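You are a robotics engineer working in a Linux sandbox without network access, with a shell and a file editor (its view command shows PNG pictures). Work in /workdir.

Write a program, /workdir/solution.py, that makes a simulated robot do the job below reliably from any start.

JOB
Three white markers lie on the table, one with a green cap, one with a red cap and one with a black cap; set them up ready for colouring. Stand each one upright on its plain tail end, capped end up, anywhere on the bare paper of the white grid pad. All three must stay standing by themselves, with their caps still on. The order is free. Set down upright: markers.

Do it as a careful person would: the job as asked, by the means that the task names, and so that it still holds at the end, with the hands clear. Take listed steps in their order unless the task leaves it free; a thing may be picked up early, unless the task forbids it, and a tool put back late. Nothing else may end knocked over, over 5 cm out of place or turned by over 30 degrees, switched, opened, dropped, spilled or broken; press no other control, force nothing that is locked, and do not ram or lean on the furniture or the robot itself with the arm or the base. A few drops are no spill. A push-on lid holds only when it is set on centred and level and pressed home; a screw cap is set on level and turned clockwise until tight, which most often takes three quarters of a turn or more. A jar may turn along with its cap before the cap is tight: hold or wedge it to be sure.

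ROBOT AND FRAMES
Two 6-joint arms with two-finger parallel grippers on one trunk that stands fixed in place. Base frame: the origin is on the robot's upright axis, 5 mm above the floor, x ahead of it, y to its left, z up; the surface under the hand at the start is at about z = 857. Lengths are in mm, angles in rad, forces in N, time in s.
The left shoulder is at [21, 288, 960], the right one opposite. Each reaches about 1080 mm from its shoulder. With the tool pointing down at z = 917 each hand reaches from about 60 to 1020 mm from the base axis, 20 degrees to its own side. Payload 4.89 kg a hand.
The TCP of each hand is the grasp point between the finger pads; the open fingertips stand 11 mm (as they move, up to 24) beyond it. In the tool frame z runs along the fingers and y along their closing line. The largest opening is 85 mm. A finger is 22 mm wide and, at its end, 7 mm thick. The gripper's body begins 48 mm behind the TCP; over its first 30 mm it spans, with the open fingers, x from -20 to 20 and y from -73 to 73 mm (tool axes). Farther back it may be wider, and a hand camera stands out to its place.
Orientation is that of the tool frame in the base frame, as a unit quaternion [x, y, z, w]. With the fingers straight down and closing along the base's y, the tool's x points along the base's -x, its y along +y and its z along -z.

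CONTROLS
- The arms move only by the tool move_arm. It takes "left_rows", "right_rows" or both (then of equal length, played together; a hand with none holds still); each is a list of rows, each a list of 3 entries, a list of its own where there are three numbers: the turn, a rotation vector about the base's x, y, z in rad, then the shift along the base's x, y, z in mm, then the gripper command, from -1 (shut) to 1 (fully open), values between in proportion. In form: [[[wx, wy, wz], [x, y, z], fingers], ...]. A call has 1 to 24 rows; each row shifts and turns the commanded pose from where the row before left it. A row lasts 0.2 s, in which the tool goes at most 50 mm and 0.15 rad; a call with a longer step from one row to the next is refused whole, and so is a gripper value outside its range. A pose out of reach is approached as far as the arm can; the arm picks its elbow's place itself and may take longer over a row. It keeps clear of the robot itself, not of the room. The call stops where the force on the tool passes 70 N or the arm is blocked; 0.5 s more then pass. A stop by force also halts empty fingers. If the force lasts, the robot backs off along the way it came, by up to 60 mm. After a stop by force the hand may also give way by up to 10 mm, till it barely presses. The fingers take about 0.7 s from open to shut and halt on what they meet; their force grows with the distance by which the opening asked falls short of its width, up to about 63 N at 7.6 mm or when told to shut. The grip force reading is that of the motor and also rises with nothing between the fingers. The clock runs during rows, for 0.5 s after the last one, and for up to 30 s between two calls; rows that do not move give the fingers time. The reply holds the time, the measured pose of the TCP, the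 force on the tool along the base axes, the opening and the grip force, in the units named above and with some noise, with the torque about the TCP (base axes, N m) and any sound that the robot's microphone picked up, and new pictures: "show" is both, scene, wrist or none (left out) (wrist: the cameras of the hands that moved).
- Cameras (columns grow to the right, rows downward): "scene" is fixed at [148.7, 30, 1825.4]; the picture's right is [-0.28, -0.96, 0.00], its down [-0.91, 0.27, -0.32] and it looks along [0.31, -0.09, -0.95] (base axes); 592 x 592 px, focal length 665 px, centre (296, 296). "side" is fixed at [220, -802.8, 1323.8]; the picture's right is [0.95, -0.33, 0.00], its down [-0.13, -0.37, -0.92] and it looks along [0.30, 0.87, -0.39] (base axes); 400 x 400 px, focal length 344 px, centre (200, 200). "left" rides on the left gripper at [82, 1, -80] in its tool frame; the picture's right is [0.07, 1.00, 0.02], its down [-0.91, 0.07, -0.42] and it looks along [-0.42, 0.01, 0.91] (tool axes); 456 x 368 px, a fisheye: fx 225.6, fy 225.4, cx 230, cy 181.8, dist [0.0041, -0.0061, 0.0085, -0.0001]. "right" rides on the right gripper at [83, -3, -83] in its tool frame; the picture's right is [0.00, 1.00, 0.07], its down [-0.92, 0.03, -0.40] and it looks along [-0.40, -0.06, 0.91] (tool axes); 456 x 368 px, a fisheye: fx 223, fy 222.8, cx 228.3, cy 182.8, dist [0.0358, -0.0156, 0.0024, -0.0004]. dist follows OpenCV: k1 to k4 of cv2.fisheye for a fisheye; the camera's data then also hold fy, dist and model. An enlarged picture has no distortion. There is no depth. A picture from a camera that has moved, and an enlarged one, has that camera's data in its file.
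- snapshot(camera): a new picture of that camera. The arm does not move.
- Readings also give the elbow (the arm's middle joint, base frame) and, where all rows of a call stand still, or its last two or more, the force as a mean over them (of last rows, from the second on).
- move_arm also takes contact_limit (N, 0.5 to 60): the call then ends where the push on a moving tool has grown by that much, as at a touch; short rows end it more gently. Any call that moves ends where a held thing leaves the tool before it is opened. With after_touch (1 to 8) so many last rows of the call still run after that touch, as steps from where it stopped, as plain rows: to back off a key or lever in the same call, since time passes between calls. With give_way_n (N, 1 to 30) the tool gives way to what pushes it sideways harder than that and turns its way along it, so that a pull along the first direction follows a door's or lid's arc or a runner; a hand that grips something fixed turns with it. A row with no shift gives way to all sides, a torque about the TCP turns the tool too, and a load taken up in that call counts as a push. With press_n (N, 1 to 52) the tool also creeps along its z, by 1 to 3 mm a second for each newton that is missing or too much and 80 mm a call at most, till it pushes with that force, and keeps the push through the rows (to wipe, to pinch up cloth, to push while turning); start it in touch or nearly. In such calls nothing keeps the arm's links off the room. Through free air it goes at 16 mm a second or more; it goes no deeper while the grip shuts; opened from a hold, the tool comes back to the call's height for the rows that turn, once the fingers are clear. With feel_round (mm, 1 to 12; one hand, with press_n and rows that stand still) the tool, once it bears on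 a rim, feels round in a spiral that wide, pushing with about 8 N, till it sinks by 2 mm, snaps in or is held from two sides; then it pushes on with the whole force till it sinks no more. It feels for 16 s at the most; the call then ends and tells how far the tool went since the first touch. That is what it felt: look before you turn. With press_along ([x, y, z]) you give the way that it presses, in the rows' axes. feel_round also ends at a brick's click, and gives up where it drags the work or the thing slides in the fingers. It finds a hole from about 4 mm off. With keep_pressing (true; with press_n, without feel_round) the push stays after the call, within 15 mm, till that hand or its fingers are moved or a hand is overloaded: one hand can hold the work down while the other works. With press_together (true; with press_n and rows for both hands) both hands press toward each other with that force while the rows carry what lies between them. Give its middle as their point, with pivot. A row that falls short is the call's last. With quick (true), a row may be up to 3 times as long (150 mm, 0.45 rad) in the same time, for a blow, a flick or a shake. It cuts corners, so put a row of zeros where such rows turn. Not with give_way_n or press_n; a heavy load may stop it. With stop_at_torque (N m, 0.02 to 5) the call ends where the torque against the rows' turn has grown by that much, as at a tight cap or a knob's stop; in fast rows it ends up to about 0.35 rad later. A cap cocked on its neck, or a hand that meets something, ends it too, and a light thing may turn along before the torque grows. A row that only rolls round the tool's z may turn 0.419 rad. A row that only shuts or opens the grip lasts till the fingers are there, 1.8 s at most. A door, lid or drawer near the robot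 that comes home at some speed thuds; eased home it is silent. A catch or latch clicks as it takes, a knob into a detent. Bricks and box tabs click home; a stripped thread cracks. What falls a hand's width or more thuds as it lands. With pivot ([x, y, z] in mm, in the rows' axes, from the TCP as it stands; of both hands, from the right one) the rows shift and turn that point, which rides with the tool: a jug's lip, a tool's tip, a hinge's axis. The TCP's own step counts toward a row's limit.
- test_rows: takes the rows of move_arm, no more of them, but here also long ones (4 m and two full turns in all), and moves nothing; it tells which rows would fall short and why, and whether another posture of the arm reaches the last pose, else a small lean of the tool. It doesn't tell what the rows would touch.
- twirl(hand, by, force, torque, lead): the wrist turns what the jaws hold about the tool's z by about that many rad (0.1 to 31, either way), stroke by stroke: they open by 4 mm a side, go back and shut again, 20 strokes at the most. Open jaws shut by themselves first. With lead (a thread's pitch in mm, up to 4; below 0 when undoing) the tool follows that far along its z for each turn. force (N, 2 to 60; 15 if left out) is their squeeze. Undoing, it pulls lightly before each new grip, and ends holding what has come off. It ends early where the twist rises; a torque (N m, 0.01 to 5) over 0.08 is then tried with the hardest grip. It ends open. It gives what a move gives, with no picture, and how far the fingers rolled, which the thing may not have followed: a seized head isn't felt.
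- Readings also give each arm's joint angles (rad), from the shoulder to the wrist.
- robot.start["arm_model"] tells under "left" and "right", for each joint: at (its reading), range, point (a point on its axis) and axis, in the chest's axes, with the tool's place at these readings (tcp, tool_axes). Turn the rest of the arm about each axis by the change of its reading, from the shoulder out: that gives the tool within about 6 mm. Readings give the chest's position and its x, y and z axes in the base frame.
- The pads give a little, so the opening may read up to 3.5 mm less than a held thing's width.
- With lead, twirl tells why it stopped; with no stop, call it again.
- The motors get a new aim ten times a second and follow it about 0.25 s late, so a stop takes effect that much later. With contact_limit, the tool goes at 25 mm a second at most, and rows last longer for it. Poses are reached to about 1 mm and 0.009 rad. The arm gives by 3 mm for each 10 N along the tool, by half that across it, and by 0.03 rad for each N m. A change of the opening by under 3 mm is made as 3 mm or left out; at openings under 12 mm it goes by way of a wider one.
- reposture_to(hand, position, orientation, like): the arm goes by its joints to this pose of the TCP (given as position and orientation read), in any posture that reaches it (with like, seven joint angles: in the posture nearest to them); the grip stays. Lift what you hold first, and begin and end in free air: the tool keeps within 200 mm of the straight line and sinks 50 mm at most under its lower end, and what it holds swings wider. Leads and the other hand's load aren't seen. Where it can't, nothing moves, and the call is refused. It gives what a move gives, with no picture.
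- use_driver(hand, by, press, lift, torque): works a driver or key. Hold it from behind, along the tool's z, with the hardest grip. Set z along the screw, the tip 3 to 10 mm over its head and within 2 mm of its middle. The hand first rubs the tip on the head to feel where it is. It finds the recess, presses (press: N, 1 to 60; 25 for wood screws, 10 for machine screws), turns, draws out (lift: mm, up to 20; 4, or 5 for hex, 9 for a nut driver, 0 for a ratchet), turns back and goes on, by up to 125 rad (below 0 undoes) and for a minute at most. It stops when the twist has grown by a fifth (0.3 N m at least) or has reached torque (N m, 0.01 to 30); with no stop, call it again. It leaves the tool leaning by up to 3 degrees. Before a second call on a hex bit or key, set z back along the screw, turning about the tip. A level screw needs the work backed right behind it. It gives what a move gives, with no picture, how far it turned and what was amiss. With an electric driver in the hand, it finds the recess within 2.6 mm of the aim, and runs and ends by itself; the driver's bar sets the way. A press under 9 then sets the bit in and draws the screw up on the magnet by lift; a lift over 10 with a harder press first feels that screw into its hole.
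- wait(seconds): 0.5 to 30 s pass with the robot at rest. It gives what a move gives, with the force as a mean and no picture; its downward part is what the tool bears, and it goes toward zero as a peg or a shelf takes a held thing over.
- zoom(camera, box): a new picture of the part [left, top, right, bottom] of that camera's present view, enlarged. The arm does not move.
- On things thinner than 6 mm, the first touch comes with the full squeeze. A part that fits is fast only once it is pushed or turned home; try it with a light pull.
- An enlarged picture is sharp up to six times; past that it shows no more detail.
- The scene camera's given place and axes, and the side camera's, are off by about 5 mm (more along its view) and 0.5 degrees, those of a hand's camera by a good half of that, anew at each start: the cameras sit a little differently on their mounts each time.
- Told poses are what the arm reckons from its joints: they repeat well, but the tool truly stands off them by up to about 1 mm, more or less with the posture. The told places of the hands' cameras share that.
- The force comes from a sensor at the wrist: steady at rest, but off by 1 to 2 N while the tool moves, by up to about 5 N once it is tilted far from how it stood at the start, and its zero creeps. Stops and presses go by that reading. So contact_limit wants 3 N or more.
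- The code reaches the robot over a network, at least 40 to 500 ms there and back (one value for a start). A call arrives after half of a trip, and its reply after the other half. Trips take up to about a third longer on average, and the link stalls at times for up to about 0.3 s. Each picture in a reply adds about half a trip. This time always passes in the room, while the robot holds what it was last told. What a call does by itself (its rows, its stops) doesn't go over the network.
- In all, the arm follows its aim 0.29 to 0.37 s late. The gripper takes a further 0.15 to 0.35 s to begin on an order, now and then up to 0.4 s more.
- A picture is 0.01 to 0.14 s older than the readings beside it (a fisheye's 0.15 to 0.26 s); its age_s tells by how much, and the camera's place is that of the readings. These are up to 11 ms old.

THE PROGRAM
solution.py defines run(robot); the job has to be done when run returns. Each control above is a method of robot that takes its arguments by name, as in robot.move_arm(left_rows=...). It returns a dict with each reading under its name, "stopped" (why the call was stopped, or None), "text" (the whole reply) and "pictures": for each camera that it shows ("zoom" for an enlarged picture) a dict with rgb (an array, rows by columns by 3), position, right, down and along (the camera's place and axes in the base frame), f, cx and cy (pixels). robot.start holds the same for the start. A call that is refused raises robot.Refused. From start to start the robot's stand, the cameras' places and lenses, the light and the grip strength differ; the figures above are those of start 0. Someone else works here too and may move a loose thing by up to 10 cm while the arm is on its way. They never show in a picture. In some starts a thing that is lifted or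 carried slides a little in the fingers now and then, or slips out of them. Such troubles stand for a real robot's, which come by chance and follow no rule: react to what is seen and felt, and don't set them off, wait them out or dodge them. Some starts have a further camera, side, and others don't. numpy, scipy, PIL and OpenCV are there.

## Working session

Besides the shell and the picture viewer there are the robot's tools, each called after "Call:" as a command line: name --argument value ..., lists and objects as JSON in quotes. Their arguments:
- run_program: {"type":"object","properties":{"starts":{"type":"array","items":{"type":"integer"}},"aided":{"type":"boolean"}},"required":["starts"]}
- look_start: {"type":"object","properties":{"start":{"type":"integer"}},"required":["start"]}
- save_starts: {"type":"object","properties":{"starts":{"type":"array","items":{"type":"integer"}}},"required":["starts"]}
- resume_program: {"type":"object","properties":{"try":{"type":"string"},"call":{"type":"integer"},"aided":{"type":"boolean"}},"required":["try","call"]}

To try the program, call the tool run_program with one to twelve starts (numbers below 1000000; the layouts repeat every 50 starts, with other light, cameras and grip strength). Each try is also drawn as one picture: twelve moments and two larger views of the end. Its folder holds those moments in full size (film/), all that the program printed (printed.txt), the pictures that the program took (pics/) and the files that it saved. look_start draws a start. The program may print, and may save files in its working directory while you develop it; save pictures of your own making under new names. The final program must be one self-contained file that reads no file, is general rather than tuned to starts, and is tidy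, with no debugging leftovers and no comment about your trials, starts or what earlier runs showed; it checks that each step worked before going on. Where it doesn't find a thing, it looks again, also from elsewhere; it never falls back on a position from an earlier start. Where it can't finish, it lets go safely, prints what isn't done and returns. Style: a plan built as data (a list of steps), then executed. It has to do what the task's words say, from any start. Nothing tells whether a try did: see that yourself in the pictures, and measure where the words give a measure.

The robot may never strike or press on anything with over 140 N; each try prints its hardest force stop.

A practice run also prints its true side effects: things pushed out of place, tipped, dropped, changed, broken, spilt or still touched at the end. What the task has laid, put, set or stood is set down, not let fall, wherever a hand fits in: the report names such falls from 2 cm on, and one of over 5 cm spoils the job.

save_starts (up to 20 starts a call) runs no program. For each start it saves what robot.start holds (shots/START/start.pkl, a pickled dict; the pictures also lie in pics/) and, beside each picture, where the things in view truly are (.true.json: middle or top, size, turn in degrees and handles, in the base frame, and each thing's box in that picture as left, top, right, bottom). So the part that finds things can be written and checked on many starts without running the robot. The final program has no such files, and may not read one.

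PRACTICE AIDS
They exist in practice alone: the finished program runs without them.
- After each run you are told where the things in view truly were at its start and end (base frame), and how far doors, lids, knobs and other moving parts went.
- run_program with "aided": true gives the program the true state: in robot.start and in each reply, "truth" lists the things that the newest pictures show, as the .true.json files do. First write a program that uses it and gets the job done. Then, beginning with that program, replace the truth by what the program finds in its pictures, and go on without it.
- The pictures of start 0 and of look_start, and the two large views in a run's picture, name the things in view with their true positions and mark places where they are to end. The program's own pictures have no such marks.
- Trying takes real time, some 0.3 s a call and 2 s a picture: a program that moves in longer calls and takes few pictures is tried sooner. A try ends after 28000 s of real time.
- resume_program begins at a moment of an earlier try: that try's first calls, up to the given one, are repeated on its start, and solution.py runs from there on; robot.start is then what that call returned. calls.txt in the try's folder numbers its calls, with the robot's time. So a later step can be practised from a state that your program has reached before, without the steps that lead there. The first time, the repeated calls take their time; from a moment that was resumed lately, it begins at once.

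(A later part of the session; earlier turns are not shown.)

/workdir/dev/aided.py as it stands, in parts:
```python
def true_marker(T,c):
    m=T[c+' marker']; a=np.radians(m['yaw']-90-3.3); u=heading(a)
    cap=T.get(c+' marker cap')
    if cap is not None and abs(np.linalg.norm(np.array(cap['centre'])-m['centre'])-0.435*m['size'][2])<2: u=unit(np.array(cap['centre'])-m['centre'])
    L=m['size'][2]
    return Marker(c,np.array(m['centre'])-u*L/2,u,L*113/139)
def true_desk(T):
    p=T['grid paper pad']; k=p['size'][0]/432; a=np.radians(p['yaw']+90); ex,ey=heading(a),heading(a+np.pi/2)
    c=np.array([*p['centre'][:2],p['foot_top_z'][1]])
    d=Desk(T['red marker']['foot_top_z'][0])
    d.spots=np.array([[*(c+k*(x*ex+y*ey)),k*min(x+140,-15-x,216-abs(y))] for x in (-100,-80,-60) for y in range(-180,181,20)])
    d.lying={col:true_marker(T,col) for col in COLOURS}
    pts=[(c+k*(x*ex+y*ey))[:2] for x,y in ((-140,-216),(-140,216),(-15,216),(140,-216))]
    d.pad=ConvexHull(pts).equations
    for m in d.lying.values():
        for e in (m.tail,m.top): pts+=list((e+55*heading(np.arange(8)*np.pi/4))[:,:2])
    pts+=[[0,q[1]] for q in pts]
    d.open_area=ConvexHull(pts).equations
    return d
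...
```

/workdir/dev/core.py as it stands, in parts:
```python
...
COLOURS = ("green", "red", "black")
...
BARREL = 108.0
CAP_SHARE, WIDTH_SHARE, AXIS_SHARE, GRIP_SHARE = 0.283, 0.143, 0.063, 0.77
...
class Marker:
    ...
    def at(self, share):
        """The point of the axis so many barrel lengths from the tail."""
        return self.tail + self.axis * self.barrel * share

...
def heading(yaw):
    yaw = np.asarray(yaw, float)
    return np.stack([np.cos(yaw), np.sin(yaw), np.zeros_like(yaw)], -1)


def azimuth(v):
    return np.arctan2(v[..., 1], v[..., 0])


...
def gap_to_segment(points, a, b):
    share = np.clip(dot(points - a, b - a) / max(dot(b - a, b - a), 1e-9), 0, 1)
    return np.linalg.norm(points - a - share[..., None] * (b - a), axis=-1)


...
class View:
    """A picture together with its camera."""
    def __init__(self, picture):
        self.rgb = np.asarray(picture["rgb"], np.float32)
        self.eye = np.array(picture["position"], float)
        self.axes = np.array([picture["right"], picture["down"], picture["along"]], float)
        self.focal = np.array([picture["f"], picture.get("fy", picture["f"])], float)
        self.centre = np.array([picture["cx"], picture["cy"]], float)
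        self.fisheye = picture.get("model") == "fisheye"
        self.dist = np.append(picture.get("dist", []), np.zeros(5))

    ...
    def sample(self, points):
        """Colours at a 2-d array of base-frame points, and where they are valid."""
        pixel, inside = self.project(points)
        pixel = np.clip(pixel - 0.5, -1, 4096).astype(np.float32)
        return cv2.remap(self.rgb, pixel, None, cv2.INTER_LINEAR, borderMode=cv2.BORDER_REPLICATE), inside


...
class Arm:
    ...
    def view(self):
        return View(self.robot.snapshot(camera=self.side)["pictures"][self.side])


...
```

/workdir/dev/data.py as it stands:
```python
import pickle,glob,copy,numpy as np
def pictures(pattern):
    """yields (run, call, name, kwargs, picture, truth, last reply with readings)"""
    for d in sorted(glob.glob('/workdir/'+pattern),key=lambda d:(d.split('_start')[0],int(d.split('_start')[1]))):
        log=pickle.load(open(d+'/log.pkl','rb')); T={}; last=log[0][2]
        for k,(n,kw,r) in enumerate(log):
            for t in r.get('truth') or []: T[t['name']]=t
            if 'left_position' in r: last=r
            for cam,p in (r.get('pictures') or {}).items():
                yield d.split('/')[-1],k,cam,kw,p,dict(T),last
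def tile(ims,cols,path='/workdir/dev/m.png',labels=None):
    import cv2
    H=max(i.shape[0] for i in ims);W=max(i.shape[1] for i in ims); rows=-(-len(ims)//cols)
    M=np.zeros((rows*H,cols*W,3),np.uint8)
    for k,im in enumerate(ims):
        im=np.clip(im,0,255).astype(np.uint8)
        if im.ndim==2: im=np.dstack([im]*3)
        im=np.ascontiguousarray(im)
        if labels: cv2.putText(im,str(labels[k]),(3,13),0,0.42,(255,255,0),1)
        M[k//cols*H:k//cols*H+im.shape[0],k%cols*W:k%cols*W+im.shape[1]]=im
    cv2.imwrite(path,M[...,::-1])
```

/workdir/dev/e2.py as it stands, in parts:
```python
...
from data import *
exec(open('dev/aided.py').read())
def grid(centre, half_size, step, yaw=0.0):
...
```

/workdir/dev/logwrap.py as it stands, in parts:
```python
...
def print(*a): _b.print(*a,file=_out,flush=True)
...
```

Call:
run_program --starts '[11,12,18,19,20,21,22,24]' --aided true

```text
start 11: the program ran to its end; ended at 121 s after 65 calls; force stops 0; side effects: none; picture: runs/006_start11/film.png
truly, at the start (base frame, mm): green marker middle [493.0, -142.0, 820.0], turned 90.0 degrees; grid paper pad middle [757.0, 40.0, 817.0], turned -86.0 degrees; red marker middle [474.0, 139.0, 820.0], turned 94.0 degrees; black marker middle [479.0, -20.0, 820.0], turned 85.0 degrees; green marker cap middle [553.0, -145.0, 820.0], turned 94.0 degrees; red marker cap middle [534.0, 140.0, 820.0], turned 98.0 degrees; black marker cap middle [539.0, -29.0, 820.0], turned 88.0 degrees; tumbler middle [560.0, -373.0, 862.0], turned -172.0 degrees; tea stamp case sleeve middle [828.0, 196.0, 834.0], turned to -0.0 degrees (shut 0.0, open 5.0); round greeting stamp middle [727.0, -414.0, 820.0], turned 94.0 degrees; tea stamp case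 lid middle [828.0, 191.0, 832.0], turned to -0.0 degrees (shut 0.0, open 90.0); stamp positioner lid middle [725.0, -430.0, 825.0], turned to -0.0 degrees (shut 0.0, open 174.0); tea stamp case middle [828.0, 195.0, 823.0], turned -86.0 degrees; tea stamp case spine middle [822.0, 266.0, 827.0], turned to -0.0 degrees (shut 0.0, open 90.0); stamp positioner middle [733.0, -430.0, 818.0], turned -86.0 degrees; month stamp case spine middle [847.0, -50.0, 827.0], turned to -0.0 degrees (shut 0.0, open 90.0)
truly, at the end (base frame, mm): green marker middle [732.0, -123.0, 826.0], turned 79.0 degrees; grid paper pad middle [757.0, 40.0, 817.0], turned -86.0 degrees; red marker middle [712.0, 152.0, 838.0], turned 87.0 degrees; black marker middle [509.0, -16.0, 820.0], turned 86.0 degrees; tumbler middle [560.0, -373.0, 862.0], turned -172.0 degrees; garden stamp case middle [679.0, 449.0, 819.0], turned -84.0 degrees; garden stamp case spine middle [671.0, 528.0, 816.0], turned to 90.0 degrees (shut 0.0, open 90.0); stamp positioner lid middle [725.0, -430.0, 825.0], turned to -0.0 degrees (shut 0.0, open 174.0); round greeting stamp middle [727.0, -414.0, 820.0], turned 94.0 degrees; stamp positioner middle [733.0, -430.0, 818.0], turned -86.0 degrees; garden stamp case sleeve middle [663.0, 607.0, 815.0], turned to -0.0 degrees (shut 0.0, open 5.0); garden stamp case lid middle [662.0, 612.0, 818.0], turned to 90.0 degrees (shut 0.0, open 90.0); red ink pad lid middle [695.0, -601.0, 829.0], turned to -0.0 degrees (shut 0.0, open 118.0); red ink pad middle [696.0, -602.0, 820.0], turned -126.0 degrees
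truly, parts that move: tea stamp case sleeve turns from 0 (shut) to 5 (open) degrees: -0 at the start, -0 to -0 on the way, -0 at the end; tea stamp case lid turns from 0 (shut) to 90 (open) degrees: -0 at the start, -0 to -0 on the way, -0 at the end; stamp positioner lid turns from 0 (shut) to 174 (open) degrees: -0 at the start, -0 to -0 on the way, -0 at the end; tea stamp case spine turns from 0 (shut) to 90 (open) degrees: -0 at the start, -0 to -0 on the way, -0 at the end; month stamp case spine turns from 0 (shut) to 90 (open) degrees: -0 at the start, -0 to -0 on the way, -0 at the end; garden stamp case spine turns from 0 (shut) to 90 (open) degrees: 90 at the start, 90 to 90 on the way, 90 at the end; garden stamp case sleeve turns from 0 (shut) to 5 (open) degrees: -0 at the start, -0 to -0 on the way, -0 at the end; garden stamp case lid turns from 0 (shut) to 90 (open) degrees: 90 at the start, 90 to 90 on the way, 90 at the end

start 12: the program ran to its end; ended at 139 s after 71 calls; force stops 0; side effects: none; picture: runs/006_start12/film.png
truly, at the start (base frame, mm): green marker middle [375.0, -124.0, 692.0], turned 72.0 degrees; grid paper pad middle [640.0, 47.0, 689.0], turned -90.0 degrees; red marker middle [386.0, 45.0, 692.0], turned 82.0 degrees; black marker middle [357.0, 168.0, 692.0], turned 71.0 degrees; tea stamp case spine middle [714.0, 245.0, 698.0], turned to -0.0 degrees (shut 0.0, open 90.0); test print card middle [752.0, -374.0, 686.0], its own corners [[682.0, -346.0, 686.0], [709.0, -437.0, 686.0], [822.0, -402.0, 686.0], [795.0, -312.0, 686.0]], 100% lying open; tea stamp case sleeve middle [714.0, 182.0, 705.0], turned to -0.0 degrees (shut 0.0, open 5.0); garden stamp case middle [599.0, 420.0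, 691.0], turned -89.0 degrees; tea stamp case lid middle [714.0, 178.0, 703.0], turned to -0.0 degrees (shut 0.0, open 90.0); tea stamp case middle [714.0, 181.0, 694.0], turned -90.0 degrees; round greeting stamp middle [580.0, -359.0, 692.0], turned 90.0 degrees; stamp positioner lid middle [576.0, -374.0, 696.0], turned to -0.0 degrees (shut 0.0, open 174.0); black ink cube lid middle [692.0, -477.0, 702.0], turned -36.0 degrees; sponge middle [891.0, -383.0, 701.0]; stamp positioner middle [584.0, -374.0, 691.0], turned -90.0 degrees; black ink cube middle [692.0, -477.0, 694.0], turned -36.0 degrees
truly, at the end (base frame, mm): green marker middle [606.0, -129.0, 697.0], turned 63.0 degrees; grid paper pad middle [640.0, 47.0, 689.0], turned -90.0 degrees; red marker middle [538.0, 91.0, 697.0], turned -146.0 degrees; black marker middle [585.0, 294.0, 694.0], turned -51.0 degrees; red ink pad lid middle [539.0, -522.0, 700.0], turned to -0.0 degrees (shut 0.0, open 118.0); stamp positioner lid middle [576.0, -374.0, 696.0], turned to -0.0 degrees (shut 0.0, open 174.0); red ink pad middle [540.0, -522.0, 692.0], turned -80.0 degrees; round greeting stamp middle [580.0, -359.0, 692.0], turned 90.0 degrees; stamp positioner middle [584.0, -374.0, 691.0], turned -90.0 degrees; garden stamp case middle [599.0, 420.0, 691.0], turned -89.0 degrees; garden stamp case spine middle [597.0, 492.0, 688.0], turned to 90.0 degrees (shut 0.0, open 90.0); black marker cap middle [629.0, 326.0, 694.0], turned -48.0 degrees; garden stamp case sleeve middle [595.0, 563.0, 688.0], turned to -0.0 degrees (shut 0.0, open 5.0); garden stamp case lid middle [595.0, 568.0, 690.0], turned to 90.0 degrees (shut 0.0, open 90.0); blue ink pad lid middle [565.0, -629.0, 700.0], turned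 to -0.0 degrees (shut 0.0, open 118.0); black ink cube lid middle [692.0, -477.0, 702.0], turned -36.0 degrees
truly, parts that move: tea stamp case spine turns from 0 (shut) to 90 (open) degrees: -0 at the start, -0 to -0 on the way, -0 at the end; tea stamp case sleeve turns from 0 (shut) to 5 (open) degrees: -0 at the start, -0 to -0 on the way, -0 at the end; tea stamp case lid turns from 0 (shut) to 90 (open) degrees: -0 at the start, -0 to -0 on the way, -0 at the end; stamp positioner lid turns from 0 (shut) to 174 (open) degrees: -0 at the start, -0 to -0 on the way, -0 at the end; garden stamp case spine turns from 0 (shut) to 90 (open) degrees: 90 at the start, 90 to 90 on the way, 90 at the end; spray button slides from 0 (shut) to 6 (open) mm: -0 at the start, -0 to -0 on the way, -0 at the end; red ink pad lid turns from 0 (shut) to 118 (open) degrees: -0 at the start, -0 to -0 on the way, -0 at the end; garden stamp case sleeve turns from 0 (shut) to 5 (open) degrees: -0 at the start, -0 to -0 on the way, -0 at the end

start 18: the program ran to its end; ended at 145 s after 66 calls; force stops 0; side effects: none; picture: runs/006_start18/film.png
truly, at the start (base frame, mm): green marker middle [491.0, -39.0, 760.0], turned 91.0 degrees; grid paper pad middle [766.0, 35.0, 756.0], turned -85.0 degrees; red marker middle [487.0, 115.0, 760.0], turned 102.0 degrees; black marker middle [496.0, -142.0, 760.0], turned 80.0 degrees; black marker cap middle [553.0, -155.0, 759.0], turned 84.0 degrees; tea stamp case sleeve middle [833.0, 189.0, 773.0], turned to -0.0 degrees (shut 0.0, open 5.0); tea stamp case lid middle [833.0, 184.0, 771.0], turned to -0.0 degrees (shut 0.0, open 90.0); tea stamp case spine middle [826.0, 257.0, 766.0], turned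 to -0.0 degrees (shut 0.0, open 90.0); tea stamp case middle [833.0, 188.0, 762.0], turned -85.0 degrees; red marker cap middle [545.0, 124.0, 759.0], turned 105.0 degrees; round greeting stamp middle [744.0, -411.0, 760.0], turned 95.0 degrees; stamp positioner lid middle [741.0, -427.0, 764.0], turned to -0.0 degrees (shut 0.0, open 174.0); stamp positioner middle [749.0, -426.0, 758.0], turned -85.0 degrees; garden stamp case middle [683.0, 434.0, 758.0], turned -83.0 degrees; green marker cap middle [550.0, -41.0, 759.0], turned 94.0 degrees; sailboat stamp middle [839.0, 16.0, 769.0], turned 54.0 degrees
truly, at the end (base frame, mm): green marker middle [740.0, -13.0, 773.0], turned -1.0 degrees; grid paper pad middle [766.0, 35.0, 756.0], turned -85.0 degrees; red marker middle [723.0, 143.0, 778.0], turned 7.0 degrees; black marker middle [744.0, -178.0, 765.0], turned 59.0 degrees; garden stamp case middle [683.0, 434.0, 758.0], turned -83.0 degrees; garden stamp case spine middle [674.0, 512.0, 756.0], turned to 90.0 degrees (shut 0.0, open 90.0); garden stamp case sleeve middle [664.0, 588.0, 755.0], turned to -0.0 degrees (shut 0.0, open 5.0); garden stamp case lid middle [664.0, 593.0, 757.0], turned to 90.0 degrees (shut 0.0, open 90.0); stamp positioner lid middle [741.0, -427.0, 764.0], turned to -0.0 degrees (shut 0.0, open 174.0); round greeting stamp middle [744.0, -411.0, 760.0], turned 95.0 degrees; stamp positioner middle [749.0, -426.0, 758.0], turned -85.0 degrees; red ink pad lid middle [728.0, -592.0, 768.0], turned to -0.0 degrees (shut 0.0, open 118.0); red ink pad middle [729.0, -591.0, 759.0], turned -24.0 degrees
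truly, parts that move: tea stamp case sleeve turns from 0 (shut) to 5 (open) degrees: -0 at the start, -0 to -0 on the way, -0 at the end; tea stamp case lid turns from 0 (shut) to 90 (open) degrees: -0 at the start, -0 to -0 on the way, -0 at the end; tea stamp case spine turns from 0 (shut) to 90 (open) degrees: -0 at the start, -0 to -0 on the way, -0 at the end; stamp positioner lid turns from 0 (shut) to 174 (open) degrees: -0 at the start, -0 to -0 on the way, -0 at the end; garden stamp case spine turns from 0 (shut) to 90 (open) degrees: 90 at the start, 90 to 90 on the way, 90 at the end; red ink pad lid turns from 0 (shut) to 118 (open) degrees: -0 at the start, -0 to -0 on the way, -0 at the end; garden stamp case sleeve turns from 0 (shut) to 5 (open) degrees: -0 at the start, -0 to -0 on the way, -0 at the end; garden stamp case lid turns from 0 (shut) to 90 (open) degrees: 90 at the start, 90 to 90 on the way, 90 at the end

start 19: the program ran to its end; ended at 133 s after 65 calls; force stops 0; side effects: none; picture: runs/006_start19/film.png
truly, at the start (base frame, mm): green marker middle [380.0, -251.0, 764.0], turned 65.0 degrees; grid paper pad middle [690.0, -77.0, 761.0], turned -95.0 degrees; red marker middle [417.0, 74.0, 764.0], turned 81.0 degrees; black marker middle [396.0, -57.0, 764.0], turned 103.0 degrees; green marker cap middle [434.0, -279.0, 764.0], turned 68.0 degrees; red marker cap middle [476.0, 61.0, 764.0], turned 83.0 degrees; round greeting stamp middle [585.0, -529.0, 765.0], turned 85.0 degrees; stamp positioner lid middle [580.0, -545.0, 769.0], turned to -0.0 degrees (shut 0.0, open 174.0); black marker cap middle [456.0, -46.0, 764.0], turned 106.0 degrees; stamp positioner middle [588.0, -545.0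, 763.0], turned -95.0 degrees; garden stamp case middle [677.0, 347.0, 763.0], turned -93.0 degrees; tea stamp case spine middle [792.0, 140.0, 771.0], turned to -0.0 degrees (shut 0.0, open 90.0); tea stamp case sleeve middle [786.0, 69.0, 778.0], turned to -0.0 degrees (shut 0.0, open 5.0); tea stamp case lid middle [786.0, 64.0, 776.0], turned to -0.0 degrees (shut 0.0, open 90.0); tea stamp case middle [786.0, 68.0, 767.0], turned -95.0 degrees; month stamp case spine middle [765.0, -182.0, 771.0], turned to -0.0 degrees (shut 0.0, open 90.0)
truly, at the end (base frame, mm): green marker middle [412.0, -246.0, 764.0], turned 67.0 degrees; grid paper pad middle [690.0, -77.0, 761.0], turned -95.0 degrees; red marker middle [654.0, 59.0, 781.0], turned -2.0 degrees; black marker middle [574.0, -68.0, 770.0], turned 94.0 degrees; tumbler middle [486.0, 449.0, 802.0], turned 123.0 degrees; green marker cap middle [467.0, -273.0, 764.0], turned 69.0 degrees; stamp positioner lid middle [580.0, -545.0, 769.0], turned to -0.0 degrees (shut 0.0, open 174.0); round greeting stamp middle [585.0, -529.0, 765.0], turned 85.0 degrees; stamp positioner middle [588.0, -545.0, 763.0], turned -95.0 degrees; garden stamp case spine middle [682.0, 429.0, 760.0], turned to 90.0 degrees (shut 0.0, open 90.0); garden stamp case middle [677.0, 347.0, 763.0], turned -93.0 degrees; garden stamp case lid middle [687.0, 514.0, 762.0], turned to 90.0 degrees (shut 0.0, open 90.0); garden stamp case sleeve middle [687.0, 509.0, 759.0], turned to -0.0 degrees (shut 0.0, open 5.0); red ink pad lid middle [524.0, -706.0, 773.0], turned to -0.0 degrees (shut 0.0, open 118.0); red ink pad middle [525.0, -707.0, 764.0], turned -96.0 degrees; black ink cube lid middle [699.0, -664.0, 776.0], turned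 -45.0 degrees
truly, parts that move: stamp positioner lid turns from 0 (shut) to 174 (open) degrees: -0 at the start, -0 to -0 on the way, -0 at the end; tea stamp case spine turns from 0 (shut) to 90 (open) degrees: -0 at the start, -0 to -0 on the way, -0 at the end; tea stamp case sleeve turns from 0 (shut) to 5 (open) degrees: -0 at the start, -0 to -0 on the way, -0 at the end; tea stamp case lid turns from 0 (shut) to 90 (open) degrees: -0 at the start, -0 to -0 on the way, -0 at the end; month stamp case spine turns from 0 (shut) to 90 (open) degrees: -0 at the start, -0 to -0 on the way, -0 at the end; garden stamp case spine turns from 0 (shut) to 90 (open) degrees: 90 at the start, 90 to 90 on the way, 90 at the end; garden stamp case lid turns from 0 (shut) to 90 (open) degrees: 90 at the start, 90 to 90 on the way, 90 at the end; garden stamp case sleeve turns from 0 (shut) to 5 (open) degrees: -0 at the start, -0 to -0 on the way, -0 at the end

start 20: the program ran to its end; ended at 155 s after 72 calls; force stops 0; side effects: none; picture: runs/006_start20/film.png
truly, at the start (base frame, mm): green marker middle [405.0, 25.0, 875.0], turned -97.0 degrees; grid paper pad middle [696.0, 55.0, 872.0], turned -91.0 degrees; red marker middle [428.0, 189.0, 875.0], turned -103.0 degrees; black marker middle [383.0, -122.0, 875.0], turned 83.0 degrees; black marker cap middle [444.0, -133.0, 875.0], turned 86.0 degrees; month stamp case spine middle [779.0, -45.0, 883.0], turned to -0.0 degrees (shut 0.0, open 90.0); round greeting stamp middle [622.0, -406.0, 876.0], turned 89.0 degrees; stamp positioner lid middle [618.0, -422.0, 880.0], turned to -0.0 degrees (shut 0.0, open 174.0); stamp positioner middle [626.0, -422.0, 874.0], turned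 -91.0 degrees; tumbler middle [801.0, -386.0, 921.0], turned -46.0 degrees; kite stamp middle [854.0, -49.0, 886.0], turned 48.0 degrees; red marker cap middle [369.0, 206.0, 875.0], turned -100.0 degrees; season stamp sheet middle [826.0, 8.0, 887.0], turned 48.0 degrees; month stamp case middle [827.0, 9.0, 887.0], turned 48.0 degrees; month stamp sheet middle [826.0, 7.0, 878.0], turned -132.0 degrees; cardstock liner middle [826.0, 7.0, 876.0], turned -132.0 degrees
truly, at the end (base frame, mm): green marker middle [569.0, 54.0, 882.0], turned -132.0 degrees; grid paper pad middle [696.0, 55.0, 872.0], turned -91.0 degrees; red marker middle [431.0, 189.0, 875.0], turned -104.0 degrees; black marker middle [550.0, -98.0, 882.0], turned 77.0 degrees; stamp positioner lid middle [618.0, -422.0, 880.0], turned to -0.0 degrees (shut 0.0, open 174.0); round greeting stamp middle [622.0, -406.0, 876.0], turned 89.0 degrees; stamp positioner middle [626.0, -422.0, 874.0], turned -91.0 degrees; red ink pad lid middle [586.0, -592.0, 884.0], turned to -0.0 degrees (shut 0.0, open 118.0); garden stamp case middle [655.0, 480.0, 874.0], turned -89.0 degrees; red ink pad middle [588.0, -591.0, 875.0], turned -88.0 degrees; red marker cap middle [372.0, 207.0, 875.0], turned -101.0 degrees; garden stamp case spine middle [654.0, 562.0, 871.0], turned to 90.0 degrees (shut 0.0, open 90.0); black ink cube lid middle [724.0, -553.0, 887.0], turned -83.0 degrees; black ink cube middle [724.0, -553.0, 877.0], turned -83.0 degrees; garden stamp case sleeve middle [654.0, 643.0, 871.0], turned to -0.0 degrees (shut 0.0, open 5.0); garden stamp case lid middle [654.0, 648.0, 873.0], turned to 90.0 degrees (shut 0.0, open 90.0)
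truly, parts that move: month stamp case spine turns from 0 (shut) to 90 (open) degrees: -0 at the start, -0 to -0 on the way, -0 at the end; stamp positioner lid turns from 0 (shut) to 174 (open) degrees: -0 at the start, -0 to -0 on the way, -0 at the end; tea stamp case spine turns from 0 (shut) to 90 (open) degrees: -0 at the start, -0 to -0 on the way, -0 at the end; tea stamp case sleeve turns from 0 (shut) to 5 (open) degrees: -0 at the start, -0 to -0 on the way, -0 at the end; garden stamp case spine turns from 0 (shut) to 90 (open) degrees: 90 at the start, 90 to 90 on the way, 90 at the end; red ink pad lid turns from 0 (shut) to 118 (open) degrees: -0 at the start, -0 to -0 on the way, -0 at the end; garden stamp case sleeve turns from 0 (shut) to 5 (open) degrees: -0 at the start, -0 to -0 on the way, -0 at the end; garden stamp case lid turns from 0 (shut) to 90 (open) degrees: 90 at the start, 90 to 90 on the way, 90 at the end

start 21: the program ran to its end; ended at 131 s after 71 calls; force stops 0; side effects: none; picture: runs/006_start21/film.png
truly, at the start (base frame, mm): green marker middle [387.0, -150.0, 861.0], turned 77.0 degrees; grid paper pad middle [672.0, -13.0, 859.0], turned -95.0 degrees; red marker middle [398.0, 155.0, 861.0], turned 74.0 degrees; black marker middle [400.0, -3.0, 861.0], turned 103.0 degrees; green marker cap middle [444.0, -166.0, 861.0], turned 80.0 degrees; garden stamp case middle [661.0, 401.0, 860.0], turned -93.0 degrees; garden stamp case spine middle [666.0, 481.0, 858.0], turned to 90.0 degrees (shut 0.0, open 90.0); tea stamp case spine middle [773.0, 199.0, 869.0], turned to -0.0 degrees (shut 0.0, open 90.0); round greeting stamp middle [569.0, -456.0, 862.0], turned 85.0 degrees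; stamp positioner lid middle [564.0, -471.0, 866.0], turned to -0.0 degrees (shut 0.0, open 174.0); stamp positioner middle [572.0, -472.0, 860.0], turned -95.0 degrees; tea stamp case sleeve middle [767.0, 129.0, 876.0], turned to -0.0 degrees (shut 0.0, open 5.0); red marker cap middle [454.0, 134.0, 861.0], turned 77.0 degrees; black marker cap middle [459.0, 8.0, 861.0], turned 106.0 degrees; tea stamp case lid middle [766.0, 124.0, 874.0], turned to -0.0 degrees (shut 0.0, open 90.0); tea stamp case middle [767.0, 128.0, 865.0], turned -95.0 degrees
truly, at the end (base frame, mm): green marker middle [639.0, -197.0, 868.0], turned 70.0 degrees; grid paper pad middle [672.0, -13.0, 859.0], turned -95.0 degrees; red marker middle [650.0, 119.0, 880.0], turned -3.0 degrees; black marker middle [632.0, 3.0, 868.0], turned 127.0 degrees; stamp positioner lid middle [564.0, -471.0, 866.0], turned to -0.0 degrees (shut 0.0, open 174.0); round greeting stamp middle [569.0, -456.0, 862.0], turned 85.0 degrees; stamp positioner middle [572.0, -472.0, 860.0], turned -95.0 degrees; red ink pad lid middle [518.0, -631.0, 870.0], turned to -0.0 degrees (shut 0.0, open 118.0); garden stamp case middle [661.0, 401.0, 860.0], turned -93.0 degrees; red ink pad middle [519.0, -631.0, 861.0], turned -92.0 degrees; garden stamp case spine middle [666.0, 481.0, 858.0], turned to 90.0 degrees (shut 0.0, open 90.0); garden stamp case sleeve middle [671.0, 560.0, 857.0], turned to -0.0 degrees (shut 0.0, open 5.0); garden stamp case lid middle [671.0, 565.0, 859.0], turned to 90.0 degrees (shut 0.0, open 90.0); black ink cube lid middle [678.0, -595.0, 873.0], turned -102.0 degrees; black ink cube middle [678.0, -595.0, 863.0], turned -102.0 degrees; purple ink cube lid middle [625.0,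 -674.0, 873.0], turned -147.0 degrees
truly, parts that move: garden stamp case spine turns from 0 (shut) to 90 (open) degrees: 90 at the start, 90 to 90 on the way, 90 at the end; tea stamp case spine turns from 0 (shut) to 90 (open) degrees: -0 at the start, -0 to -0 on the way, -0 at the end; stamp positioner lid turns from 0 (shut) to 174 (open) degrees: -0 at the start, -0 to -0 on the way, -0 at the end; tea stamp case sleeve turns from 0 (shut) to 5 (open) degrees: -0 at the start, -0 to -0 on the way, -0 at the end; tea stamp case lid turns from 0 (shut) to 90 (open) degrees: -0 at the start, -0 to -0 on the way, -0 at the end; garden stamp case sleeve turns from 0 (shut) to 5 (open) degrees: -0 at the start, -0 to -0 on the way, -0 at the end; garden stamp case lid turns from 0 (shut) to 90 (open) degrees: 90 at the start, 90 to 90 on the way, 90 at the end; month stamp case spine turns from 0 (shut) to 90 (open) degrees: -0 at the start, -0 to -0 on the way, -0 at the end

start 22: the program ran to its end; ended at 135 s after 61 calls; force stops 0; side effects: none; picture: runs/006_start22/film.png
truly, at the start (base frame, mm): green marker middle [542.0, -30.0, 761.0], turned 102.0 degrees; grid paper pad middle [798.0, 28.0, 759.0], turned -87.0 degrees; red marker middle [549.0, -165.0, 761.0], turned 103.0 degrees; black marker middle [536.0, 159.0, 761.0], turned 99.0 degrees; tumbler middle [589.0, -344.0, 800.0], turned 36.0 degrees; stamp positioner lid middle [755.0, -392.0, 765.0], turned to -0.0 degrees (shut 0.0, open 174.0); black marker cap middle [589.0, 165.0, 761.0], turned 102.0 degrees; round greeting stamp middle [758.0, -378.0, 762.0], turned 93.0 degrees; stamp positioner middle [763.0, -392.0, 760.0], turned -87.0 degrees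; red ink pad lid middle [733.0, -541.0, 769.0], turned to -0.0 degrees (shut 0.0, open 118.0); red ink pad middle [734.0, -541.0, 761.0], turned -90.0 degrees; red marker cap middle [602.0, -156.0, 761.0], turned 106.0 degrees; green marker cap middle [595.0, -21.0, 761.0], turned 106.0 degrees; black ink cube lid middle [830.0, -532.0, 771.0], turned -58.0 degrees; black ink cube middle [830.0, -532.0, 763.0], turned -58.0 degrees; test print card middle [930.0, -385.0, 755.0], its own corners [[859.0, -360.0, 755.0], [890.0, -448.0, 755.0], [1001.0, -409.0, 755.0], [969.0, -321.0, 755.0]], 100% lying open
truly, at the end (base frame, mm): green marker middle [765.0, -13.0, 774.0], turned 0.0 degrees; grid paper pad middle [798.0, 28.0, 759.0], turned -87.0 degrees; red marker middle [777.0, -143.0, 767.0], turned 78.0 degrees; black marker middle [756.0, 141.0, 777.0], turned -78.0 degrees; tumbler middle [589.0, -344.0, 800.0], turned 36.0 degrees; garden stamp case spine middle [735.0, 467.0, 758.0], turned to 90.0 degrees (shut 0.0, open 90.0); garden stamp case middle [740.0, 395.0, 760.0], turned -86.0 degrees; red ink pad lid middle [733.0, -541.0, 769.0], turned to -0.0 degrees (shut 0.0, open 118.0); stamp positioner lid middle [755.0, -392.0, 765.0], turned to -0.0 degrees (shut 0.0, open 174.0); garden stamp case lid middle [729.0, 542.0, 759.0], turned to 90.0 degrees (shut 0.0, open 90.0); garden stamp case sleeve middle [729.0, 537.0, 757.0], turned to -0.0 degrees (shut 0.0, open 5.0); red ink pad middle [734.0, -541.0, 761.0], turned -90.0 degrees; round greeting stamp middle [758.0, -378.0, 762.0], turned 93.0 degrees; stamp positioner middle [763.0, -392.0, 760.0], turned -87.0 degrees
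truly, parts that move: stamp positioner lid turns from 0 (shut) to 174 (open) degrees: -0 at the start, -0 to -0 on the way, -0 at the end; red ink pad lid turns from 0 (shut) to 118 (open) degrees: -0 at the start, -0 to -0 on the way, -0 at the end; blue ink pad lid turns from 0 (shut) to 118 (open) degrees: -0 at the start, -0 to -0 on the way, -0 at the end; garden stamp case spine turns from 0 (shut) to 90 (open) degrees: 90 at the start, 90 to 90 on the way, 90 at the end; garden stamp case lid turns from 0 (shut) to 90 (open) degrees: 90 at the start, 90 to 90 on the way, 90 at the end; garden stamp case sleeve turns from 0 (shut) to 5 (open) degrees: -0 at the start, -0 to -0 on the way, -0 at the end; month stamp case spine turns from 0 (shut) to 90 (open) degrees: -0 at the start, -0 to -0 on the way, -0 at the end; month stamp case sleeve turns from 0 (shut) to 5 (open) degrees: 0 at the start, 0 to 0 on the way, 0 at the end

start 24: the program ran to its end; ended at 145 s after 65 calls; force stops 0; side effects: none; picture: runs/006_start24/film.png
truly, at the start (base frame, mm): green marker middle [484.0, -144.0, 866.0], turned 98.0 degrees; grid paper pad middle [774.0, 12.0, 864.0], turned -92.0 degrees; red marker middle [503.0, 155.0, 866.0], turned 70.0 degrees; black marker middle [482.0, 17.0, 866.0], turned 95.0 degrees; green marker cap middle [544.0, -139.0, 866.0], turned 101.0 degrees; red marker cap middle [559.0, 132.0, 866.0], turned 73.0 degrees; tumbler middle [546.0, 393.0, 912.0], turned -28.0 degrees; black marker cap middle [542.0, 20.0, 866.0], turned 98.0 degrees; garden stamp case middle [744.0, 429.0, 865.0], turned -91.0 degrees; round greeting stamp middle [690.0, -439.0, 867.0], turned 88.0 degrees; stamp positioner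 lid middle [685.0, -454.0, 871.0], turned to -0.0 degrees (shut 0.0, open 174.0); month stamp case spine middle [852.0, -89.0, 874.0], turned to -0.0 degrees (shut 0.0, open 90.0); stamp positioner middle [694.0, -455.0, 865.0], turned -92.0 degrees; tea stamp case sleeve middle [863.0, 159.0, 881.0], turned to -0.0 degrees (shut 0.0, open 5.0); tea stamp case spine middle [866.0, 230.0, 874.0], turned to -0.0 degrees (shut 0.0, open 90.0); tea stamp case lid middle [863.0, 154.0, 879.0], turned to -0.0 degrees (shut 0.0, open 90.0)
truly, at the end (base frame, mm): green marker middle [749.0, -112.0, 873.0], turned 93.0 degrees; grid paper pad middle [774.0, 12.0, 864.0], turned -92.0 degrees; red marker middle [747.0, 142.0, 886.0], turned 0.0 degrees; black marker middle [640.0, 14.0, 873.0], turned 95.0 degrees; tumbler middle [546.0, 393.0, 912.0], turned -28.0 degrees; stamp positioner lid middle [685.0, -454.0, 871.0], turned to -0.0 degrees (shut 0.0, open 174.0); round greeting stamp middle [690.0, -439.0, 867.0], turned 88.0 degrees; stamp positioner middle [694.0, -455.0, 865.0], turned -92.0 degrees; red ink pad lid middle [639.0, -619.0, 875.0], turned to -0.0 degrees (shut 0.0, open 118.0); red ink pad middle [640.0, -619.0, 866.0], turned -89.0 degrees; garden stamp case middle [744.0, 429.0, 865.0], turned -91.0 degrees; garden stamp case spine middle [745.0, 510.0, 863.0], turned to 90.0 degrees (shut 0.0, open 90.0); garden stamp case sleeve middle [746.0, 589.0, 862.0], turned to -0.0 degrees (shut 0.0, open 5.0)
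truly, parts that move: stamp positioner lid turns from 0 (shut) to 174 (open) degrees: -0 at the start, -0 to -0 on the way, -0 at the end; month stamp case spine turns from 0 (shut) to 90 (open) degrees: -0 at the start, -0 to -0 on the way, -0 at the end; tea stamp case sleeve turns from 0 (shut) to 5 (open) degrees: -0 at the start, -0 to -0 on the way, -0 at the end; tea stamp case spine turns from 0 (shut) to 90 (open) degrees: -0 at the start, -0 to -0 on the way, -0 at the end; tea stamp case lid turns from 0 (shut) to 90 (open) degrees: -0 at the start, -0 to -0 on the way, -0 at the end; garden stamp case spine turns from 0 (shut) to 90 (open) degrees: 90 at the start, 90 to 90 on the way, 90 at the end; red ink pad lid turns from 0 (shut) to 118 (open) degrees: -0 at the start, -0 to -0 on the way, -0 at the end; garden stamp case sleeve turns from 0 (shut) to 5 (open) degrees: -0 at the start, -0 to -0 on the way, -0 at the end
```

```bash
cd /workdir && grep -c SETBACK runs/006*/out.txt | tr '\n' ' '; grep -h SETBACK runs/006*/out.txt | cut -c1-100; cat > dev/e4.py <<'EOF'
import sys; sys.path.insert(0,'dev')
from core import *
from data import *
ims={}
for run,k,cam,kw,p,T,last in pictures('runs/006*'):
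    if cam=='zoom' and kw['camera']=='scene': ims[run[9:]]=cv2.resize(p['rgb'],None,fx=.85,fy=.85,interpolation=cv2.INTER_AREA)
tile(list(ims.values()),4,labels=list(ims))
EOF
python dev/e4.py
```

```text
runs/006_start11/out.txt:1 runs/006_start12/out.txt:0 runs/006_start18/out.txt:1 runs/006_start19/out.txt:1 runs/006_start20/out.txt:1 runs/006_start21/out.txt:0 runs/006_start22/out.txt:2 runs/006_start24/out.txt:2   SETBACK stopped in row 7 (left hand): the held thing left the tool; the commanded pose is now the 
  SETBACK there is no safe way to stand it up
  SETBACK stopped in row 8 (right hand): the held thing left the tool; the commanded pose is now the
  SETBACK stopped in row 4 (right hand): the held thing left the tool; the commanded pose is now the
  SETBACK stopped in row 7 (left hand): the held thing left the tool; the commanded pose is now the 
  SETBACK there is no safe way to stand it up
  SETBACK there is no safe way to stand it up
  SETBACK there is no safe way to stand it up
```

View /workdir/dev/m.png

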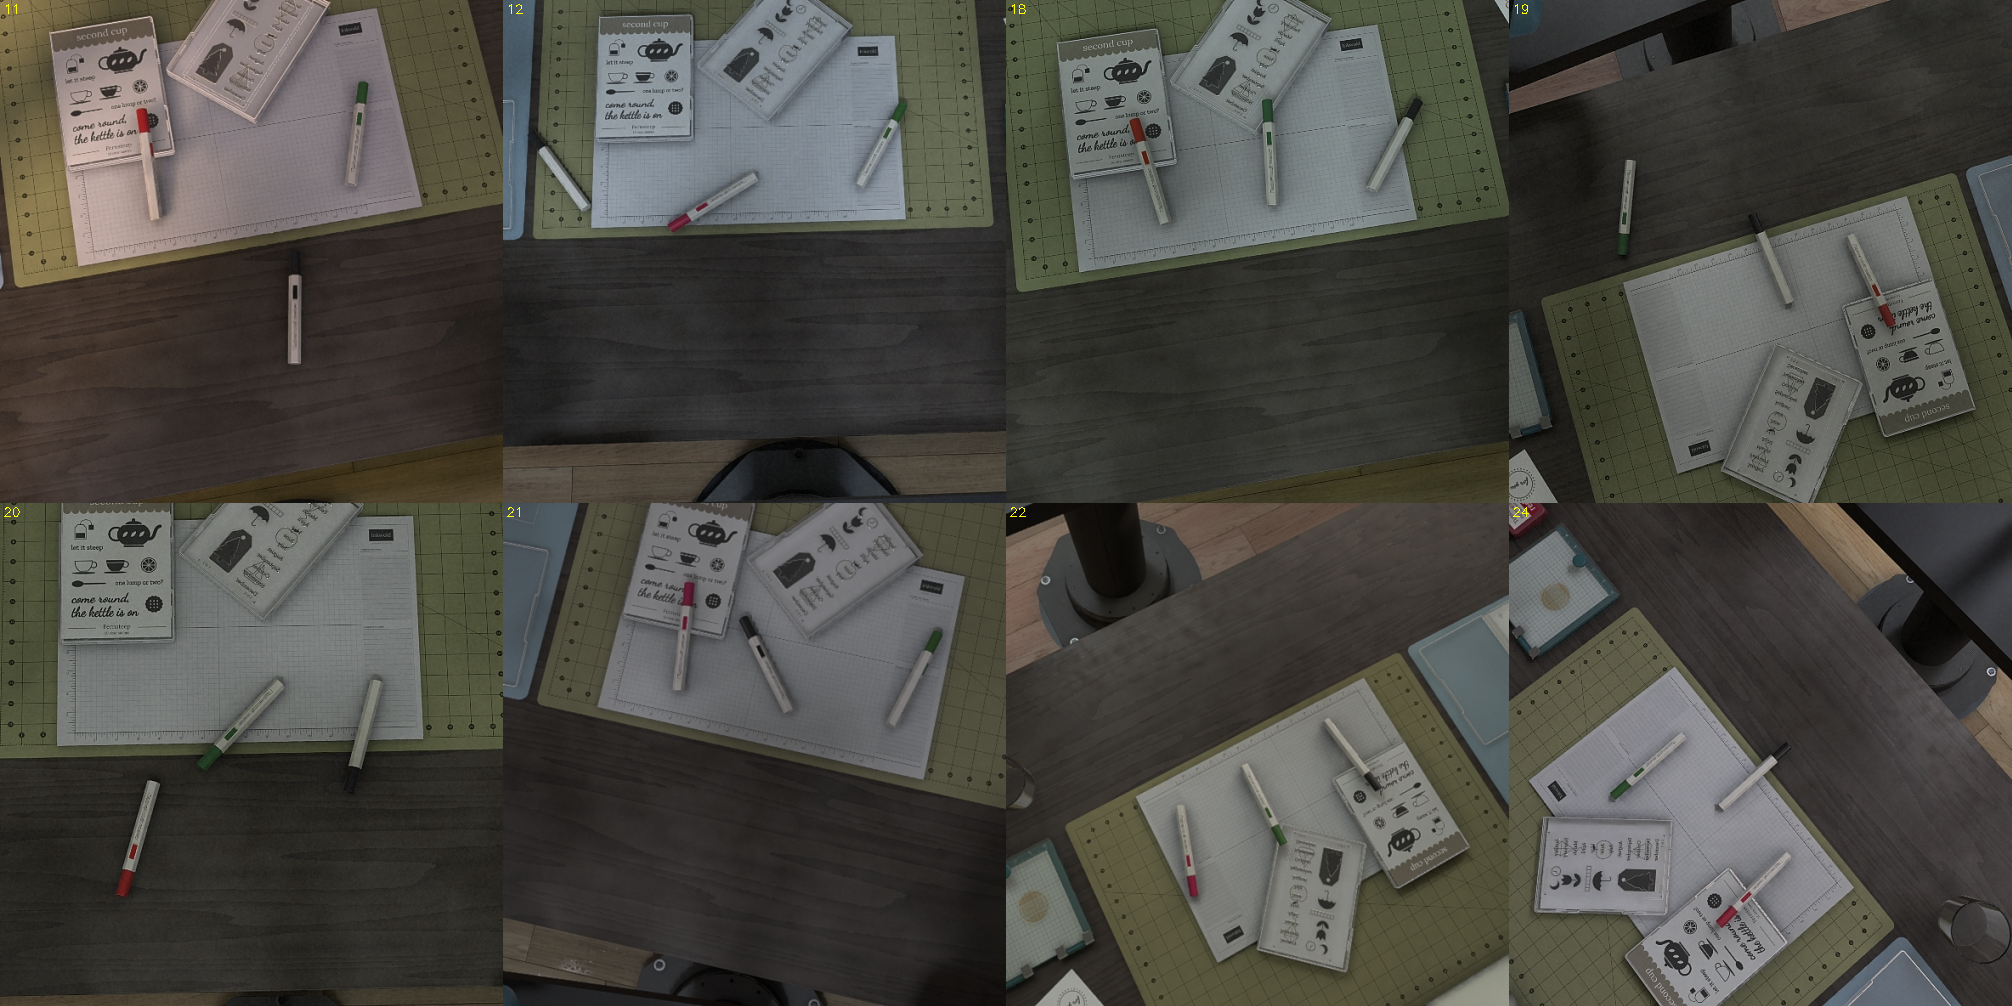

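```bash
cd /workdir && cat > src/30_markers.py <<'EOF'
def grid(centre, along, across, reach, step):
    """Points of a plane: rows step along one direction, columns along the other."""
    rows, columns = (np.arange(-int(half / step), int(half / step) + 1) * step for half in reach)
    return centre + rows[:, None, None] * along + columns[:, None] * across


def level_grid(centre, reach, step, yaw=0.0):
    return grid(np.asarray(centre, float), heading(yaw), heading(yaw + np.pi / 2), reach, step)


def blur(image, sigma):
    return cv2.GaussianBlur(image, (0, 0), sigma)


def soft(contrast, half=0.2):
    """A contrast squeezed into -1..1, so that no single feature outweighs the others."""
    return contrast / (np.abs(contrast) + half)


def cap_likeness(tint):
    """How much a tone, taken relative to white, is like each of the caps; 1 at the most."""
    red, green, blue = np.moveaxis(tint, -1, 0)
    greenness, redness = (green - np.maximum(red, blue)) / 0.25, (red - green) / 0.6
    blackness = np.minimum(-np.maximum(red, green) / 0.6, 2 - 2.5 * np.maximum(greenness, redness))
    return np.clip([greenness, redness, blackness], 0, 1)


def marker_scores(tone, pixels_per_mm):
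    """How well each pixel does as the middle of a barrel whose cap points down the picture, by colour."""
    grey = cv2.transform(tone, np.float32([[0.4, 0.3, 0.3]]))

    def means(image, size, *places):
        length, width = (2 * int(side * pixels_per_mm / 2) + 1 for side in size)
        box = cv2.blur(image, (width, length))
        return [np.roll(box, np.round(np.multiply(place, -pixels_per_mm)).astype(int), (0, 1)) for place in places]

    def apart(a, b):
        return np.sqrt(cv2.transform((a - b) ** 2, np.full((1, 3), 1 / 3, np.float32)))

    stations = (-41, -20, 1, 22, 43)
    barrel = means(cv2.dilate(grey, np.ones((1, 2 * int(2.5 * pixels_per_mm) + 1))), (20, 8), *[(s, 0) for s in stations])
    flanks = means(grey, (20, 2), *[(s, t) for s in stations for t in (-10, 10)])
    ridge = np.mean([soft(white - np.maximum(*flanks[2 * n:2 * n + 2])) for n, white in enumerate(barrel)], axis=0)
    past_tail, tail, no_label, label = means(grey, (5, 5), (-58, 0), (-50, 0), (-32, 0), (32, 0))
    neck, foot, crown, past_cap = means(tone, (8, 6), (48, 0), (60, 0), (77, 0), (91, 0))
    cap, left, right = means(tone, (22, 4), (69, 0), (69, -10), (69, 10))
    outline = np.minimum(np.minimum(apart(cap, left), apart(cap, right)), 2 * apart(crown, past_cap))
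    blotchy = np.mean(np.abs(np.diff(barrel, axis=0)), axis=0)
    shape = (1.5 * ridge + 0.4 * soft(tail - past_tail) + soft(outline) + 0.3 * soft(no_label - label)
             + 0.3 * soft(apart(neck, foot), 1.0) - 0.5 * soft(apart(foot, crown), 1.0) - 2 * blotchy)
    return shape * cap_likeness((foot + crown) / 2 - neck)


def matches(view, centre, along, across, reach, step, barrels):
    """The best matches, for each colour, of a marker that lies in this plane and direction."""
    points = grid(centre, along, across, (reach + 110, reach + 16), step)
    tone, seen = view.sample(points)
    valid = cv2.erode(np.uint8(seen), np.ones((int(150 / step), 1))) * (np.linalg.norm(points - centre, axis=-1) < reach)
    found = []
    for barrel in barrels:
        for colour, scores in zip(COLOURS, marker_scores(tone, barrel / BARREL / step) * valid):
            peaks = (scores > 0.3) & (scores == cv2.dilate(scores, np.ones((31, 31))))
            found += [Marker(colour, middle - along * barrel / 2, along, barrel, score)
                      for middle, score in zip(points[peaks], scores[peaks])]
    return found


def find_lying(view, centre, reach):
    """The markers that lie level at the height of the centre and within reach of it, by colour."""
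    def search(middle, radius, yaws, step, barrels):
        found = [marker for yaw in yaws
                 for marker in matches(view, middle, heading(yaw), heading(yaw + np.pi / 2), radius, step, barrels)]
        return sorted(found, key=lambda marker: -marker.score)

    rough = search(centre, reach, np.radians(np.arange(0, 360, 5)), 2.0, BARREL * np.array([0.95, 1.05]))
    markers = {}
    for colour in COLOURS:
        tried, refined = [], []
        for guess in rough:
            taken = any(gap_to_segment(guess.at(0.5), other.tail, other.top) < 8 for other in markers.values())
            known = any(np.linalg.norm(guess.at(1) - other.at(1)) < 15 and guess.axis @ other.axis > 0.9 for other in tried)
            if guess.colour == colour and len(tried) < 4 and not taken and not known:
                tried.append(guess)
                near = search(guess.at(0.5), 8, azimuth(guess.axis) + np.radians(np.arange(-4, 5)), 0.7,
                              BARREL * np.linspace(0.88, 1.14, 7))
                refined += [marker for marker in near if marker.colour == colour][:1]
        DEBUG[colour]=sorted(refined,key=lambda m:-m.score)
        best = max(refined, key=lambda marker: marker.score, default=None)
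        if best and best.score > LEAST_SCORE:
            markers[colour] = best
    return markers

LEAST_SCORE=0.9
DEBUG={}
EOF
python - <<'EOF'
import re
s=open('/workdir/src/20_view.py').read()
s=s.replace('''        self.rgb = np.asarray(picture["rgb"], np.float32)
''','''        self.tone = np.log(np.asarray(picture["rgb"], np.float32) + 8)
''').replace('self.rgb','self.tone').replace('"""Colours at','"""Logarithmic colours at')
open('/workdir/src/20_view.py','w').write(s+'\n')
EOF
cat > dev/mtest.py <<'EOF'
import sys,time; sys.path.insert(0,'dev')
from core import *
import core
from data import *
exec(open('dev/aided.py').read())
def axis_of(T,c):
    m=T[c+' marker']; return true_marker(T,c)
def report(tag,v,T,found,cols=COLOURS):
    out=[]
    for c in cols:
        t=T[c+' marker']; cand=core.DEBUG[c]
        if t['tilt']<45: out.append(f"{c[0]}: standing best {cand[0].score if cand else 0:.2f}"); continue
        m=true_marker(T,c); flat=t['tilt']>=89
        ok=[np.linalg.norm((q.at(.64)-t['centre'])[:2])<26 and (q.axis@m.axis>.9 or not flat) for q in cand]
        good=[q for q,o in zip(cand,ok) if o]; bad=[q for q,o in zip(cand,ok) if not o]
        g=good[0].score if good else 0; b=bad[0].score if bad else 0
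        out.append(f"{c[0]}: {g:.2f}/{b:.2f}"+(f" L{good[0].barrel-m.barrel:+.0f} a{np.degrees(np.cross(m.axis,good[0].axis)[2]):+.0f}" if good else '')+(' <<<<' if g<b+.15 or g<1 else ''))
    print(tag,' | '.join(out),flush=True)
if __name__=='__main__':
  for run,k,cam,kw,p,T,last in pictures(sys.argv[1]):
    if cam=='zoom' and kw['camera']=='scene' and all(T[c+' marker']['tilt']>45 for c in COLOURS):
        v=View(p); pad=T['grid paper pad']; t=time.process_time()
        f=find_lying(v,np.array([pad['centre'][0]-150,pad['centre'][1],pad['foot_top_z'][1]+3]),350)
        report(f'{run} {k} {time.process_time()-t:.0f}s',v,T,f)
EOF
cat src/*.py > dev/core.py; OMP_NUM_THREADS=1 timeout 550 python dev/mtest.py 'runs/006*'
```

```text
006_start11 7 7s g: 2.62/1.27 L+6 a+1 | r: 2.66/1.05 L+6 a+0 | b: 2.42/1.71 L+6 a-1
006_start11 52 8s g: 2.22/1.31 L+6 a+0 | r: 1.90/1.71 L+11 a+0 | b: 2.41/1.54 L+6 a-2
006_start12 7 7s g: 2.65/1.56 L+3 a-1 | r: 2.68/0.88 L+3 a+0 | b: 2.47/1.61 L+3 a-2
006_start12 58 7s g: 2.17/1.64 L+3 a-3 | r: 2.21/1.66 L+3 a-0 | b: 2.36/1.62 L+7 a-1
006_start18 7 7s g: 2.60/0.70 L-1 a-1 | r: 2.71/0.97 L-1 a+0 | b: 2.32/1.78 L+8 a-1
006_start18 57 7s g: 2.30/1.49 L+3 a+1 | r: 2.30/1.73 L+13 a+1 | b: 2.22/1.71 L+3 a+1
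006_start19 7 7s g: 2.60/1.08 L-1 a-2 | r: 2.61/0.86 L-1 a+0 | b: 2.55/1.92 L-1 a-3
006_start19 50 7s g: 2.54/1.01 L-1 a-1 | r: 2.14/1.86 L+4 a+0 | b: 2.00/1.86 L+4 a+0 <<<<
006_start20 7 7s g: 2.55/1.08 L-2 a-1 | r: 2.71/1.25 L-2 a-1 | b: 2.38/2.01 L+3 a+0
006_start20 53 7s g: 2.12/1.37 L+3 a+0 | r: 2.72/1.24 L-2 a-0 | b: 1.92/2.03 L+3 a+2 <<<<
006_start21 7 7s g: 2.57/2.42 L+2 a-0 | r: 2.67/0.84 L+2 a+2 | b: 2.60/1.80 L+6 a-4
006_start21 58 7s g: 2.12/1.54 L+6 a+1 | r: 2.26/1.41 L+11 a+0 | b: 2.39/1.64 L+2 a-1
006_start22 7 7s g: 2.49/1.80 L+4 a+1 | r: 2.64/0.83 L+4 a+1 | b: 2.44/1.44 L+4 a+2
006_start22 52 7s g: 2.11/1.40 L+4 a-2 | r: 2.21/1.25 L+4 a+0 | b: 2.19/1.54 L+4 a+1
006_start24 7 7s g: 2.62/1.39 L+1 a+1 | r: 2.64/0.84 L+1 a-1 | b: 2.59/1.84 L+10 a-4
006_start24 58 8s g: 2.10/1.36 L+1 a-1 | r: 2.20/1.46 L+5 a-1 | b: 2.05/1.77 L+5 a+3
```

```bash
cd /workdir && ls src && python - <<'EOF'
s=open('dev/mtest.py').read()
s=s.replace("        g=good[0].score if good else 0; b=bad[0].score if bad else 0\n","""        g=good[0].score if good else 0; b=bad[0].score if bad else 0
        if good: GOOD.append((g,c[0],crop(v,good[0])))
        if bad: BAD.append((b,c[0],crop(v,bad[0])))
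""")
s=s.replace("def report(","""GOOD,BAD=[],[]
def crop(v,m):
    im=255*(np.maximum(np.exp(v.sample(level_grid(m.at(.64),(85,22),0.5,azimuth(m.axis)))[0])-8,0)/255)**.7
    for s in (0,1,1+CAP_SHARE):
        r=int(170+(s-.64)*m.barrel*2); im[r,:10]=im[r,-10:]=(0,255,255)
    im[:8,44]=im[-8:,44]=(0,255,255)
    return im
def show():
    G=sorted(GOOD,key=lambda x:x[0])[:20]; B=sorted(BAD,key=lambda x:-x[0])[:20]
    tile([x[2] for x in G+B],20,labels=[f'{x[1]} {x[0]:.2f}' for x in G+B])
def report(""")
s+="  show()\n"
open('dev/mtest.py','w').write(s)
EOF
OMP_NUM_THREADS=1 timeout 550 python dev/mtest.py 'runs/006*' >/dev/null
```

```text
00_head.py
10_geometry.py
20_view.py
30_markers.py
40_arm.py
50_plan.py
```

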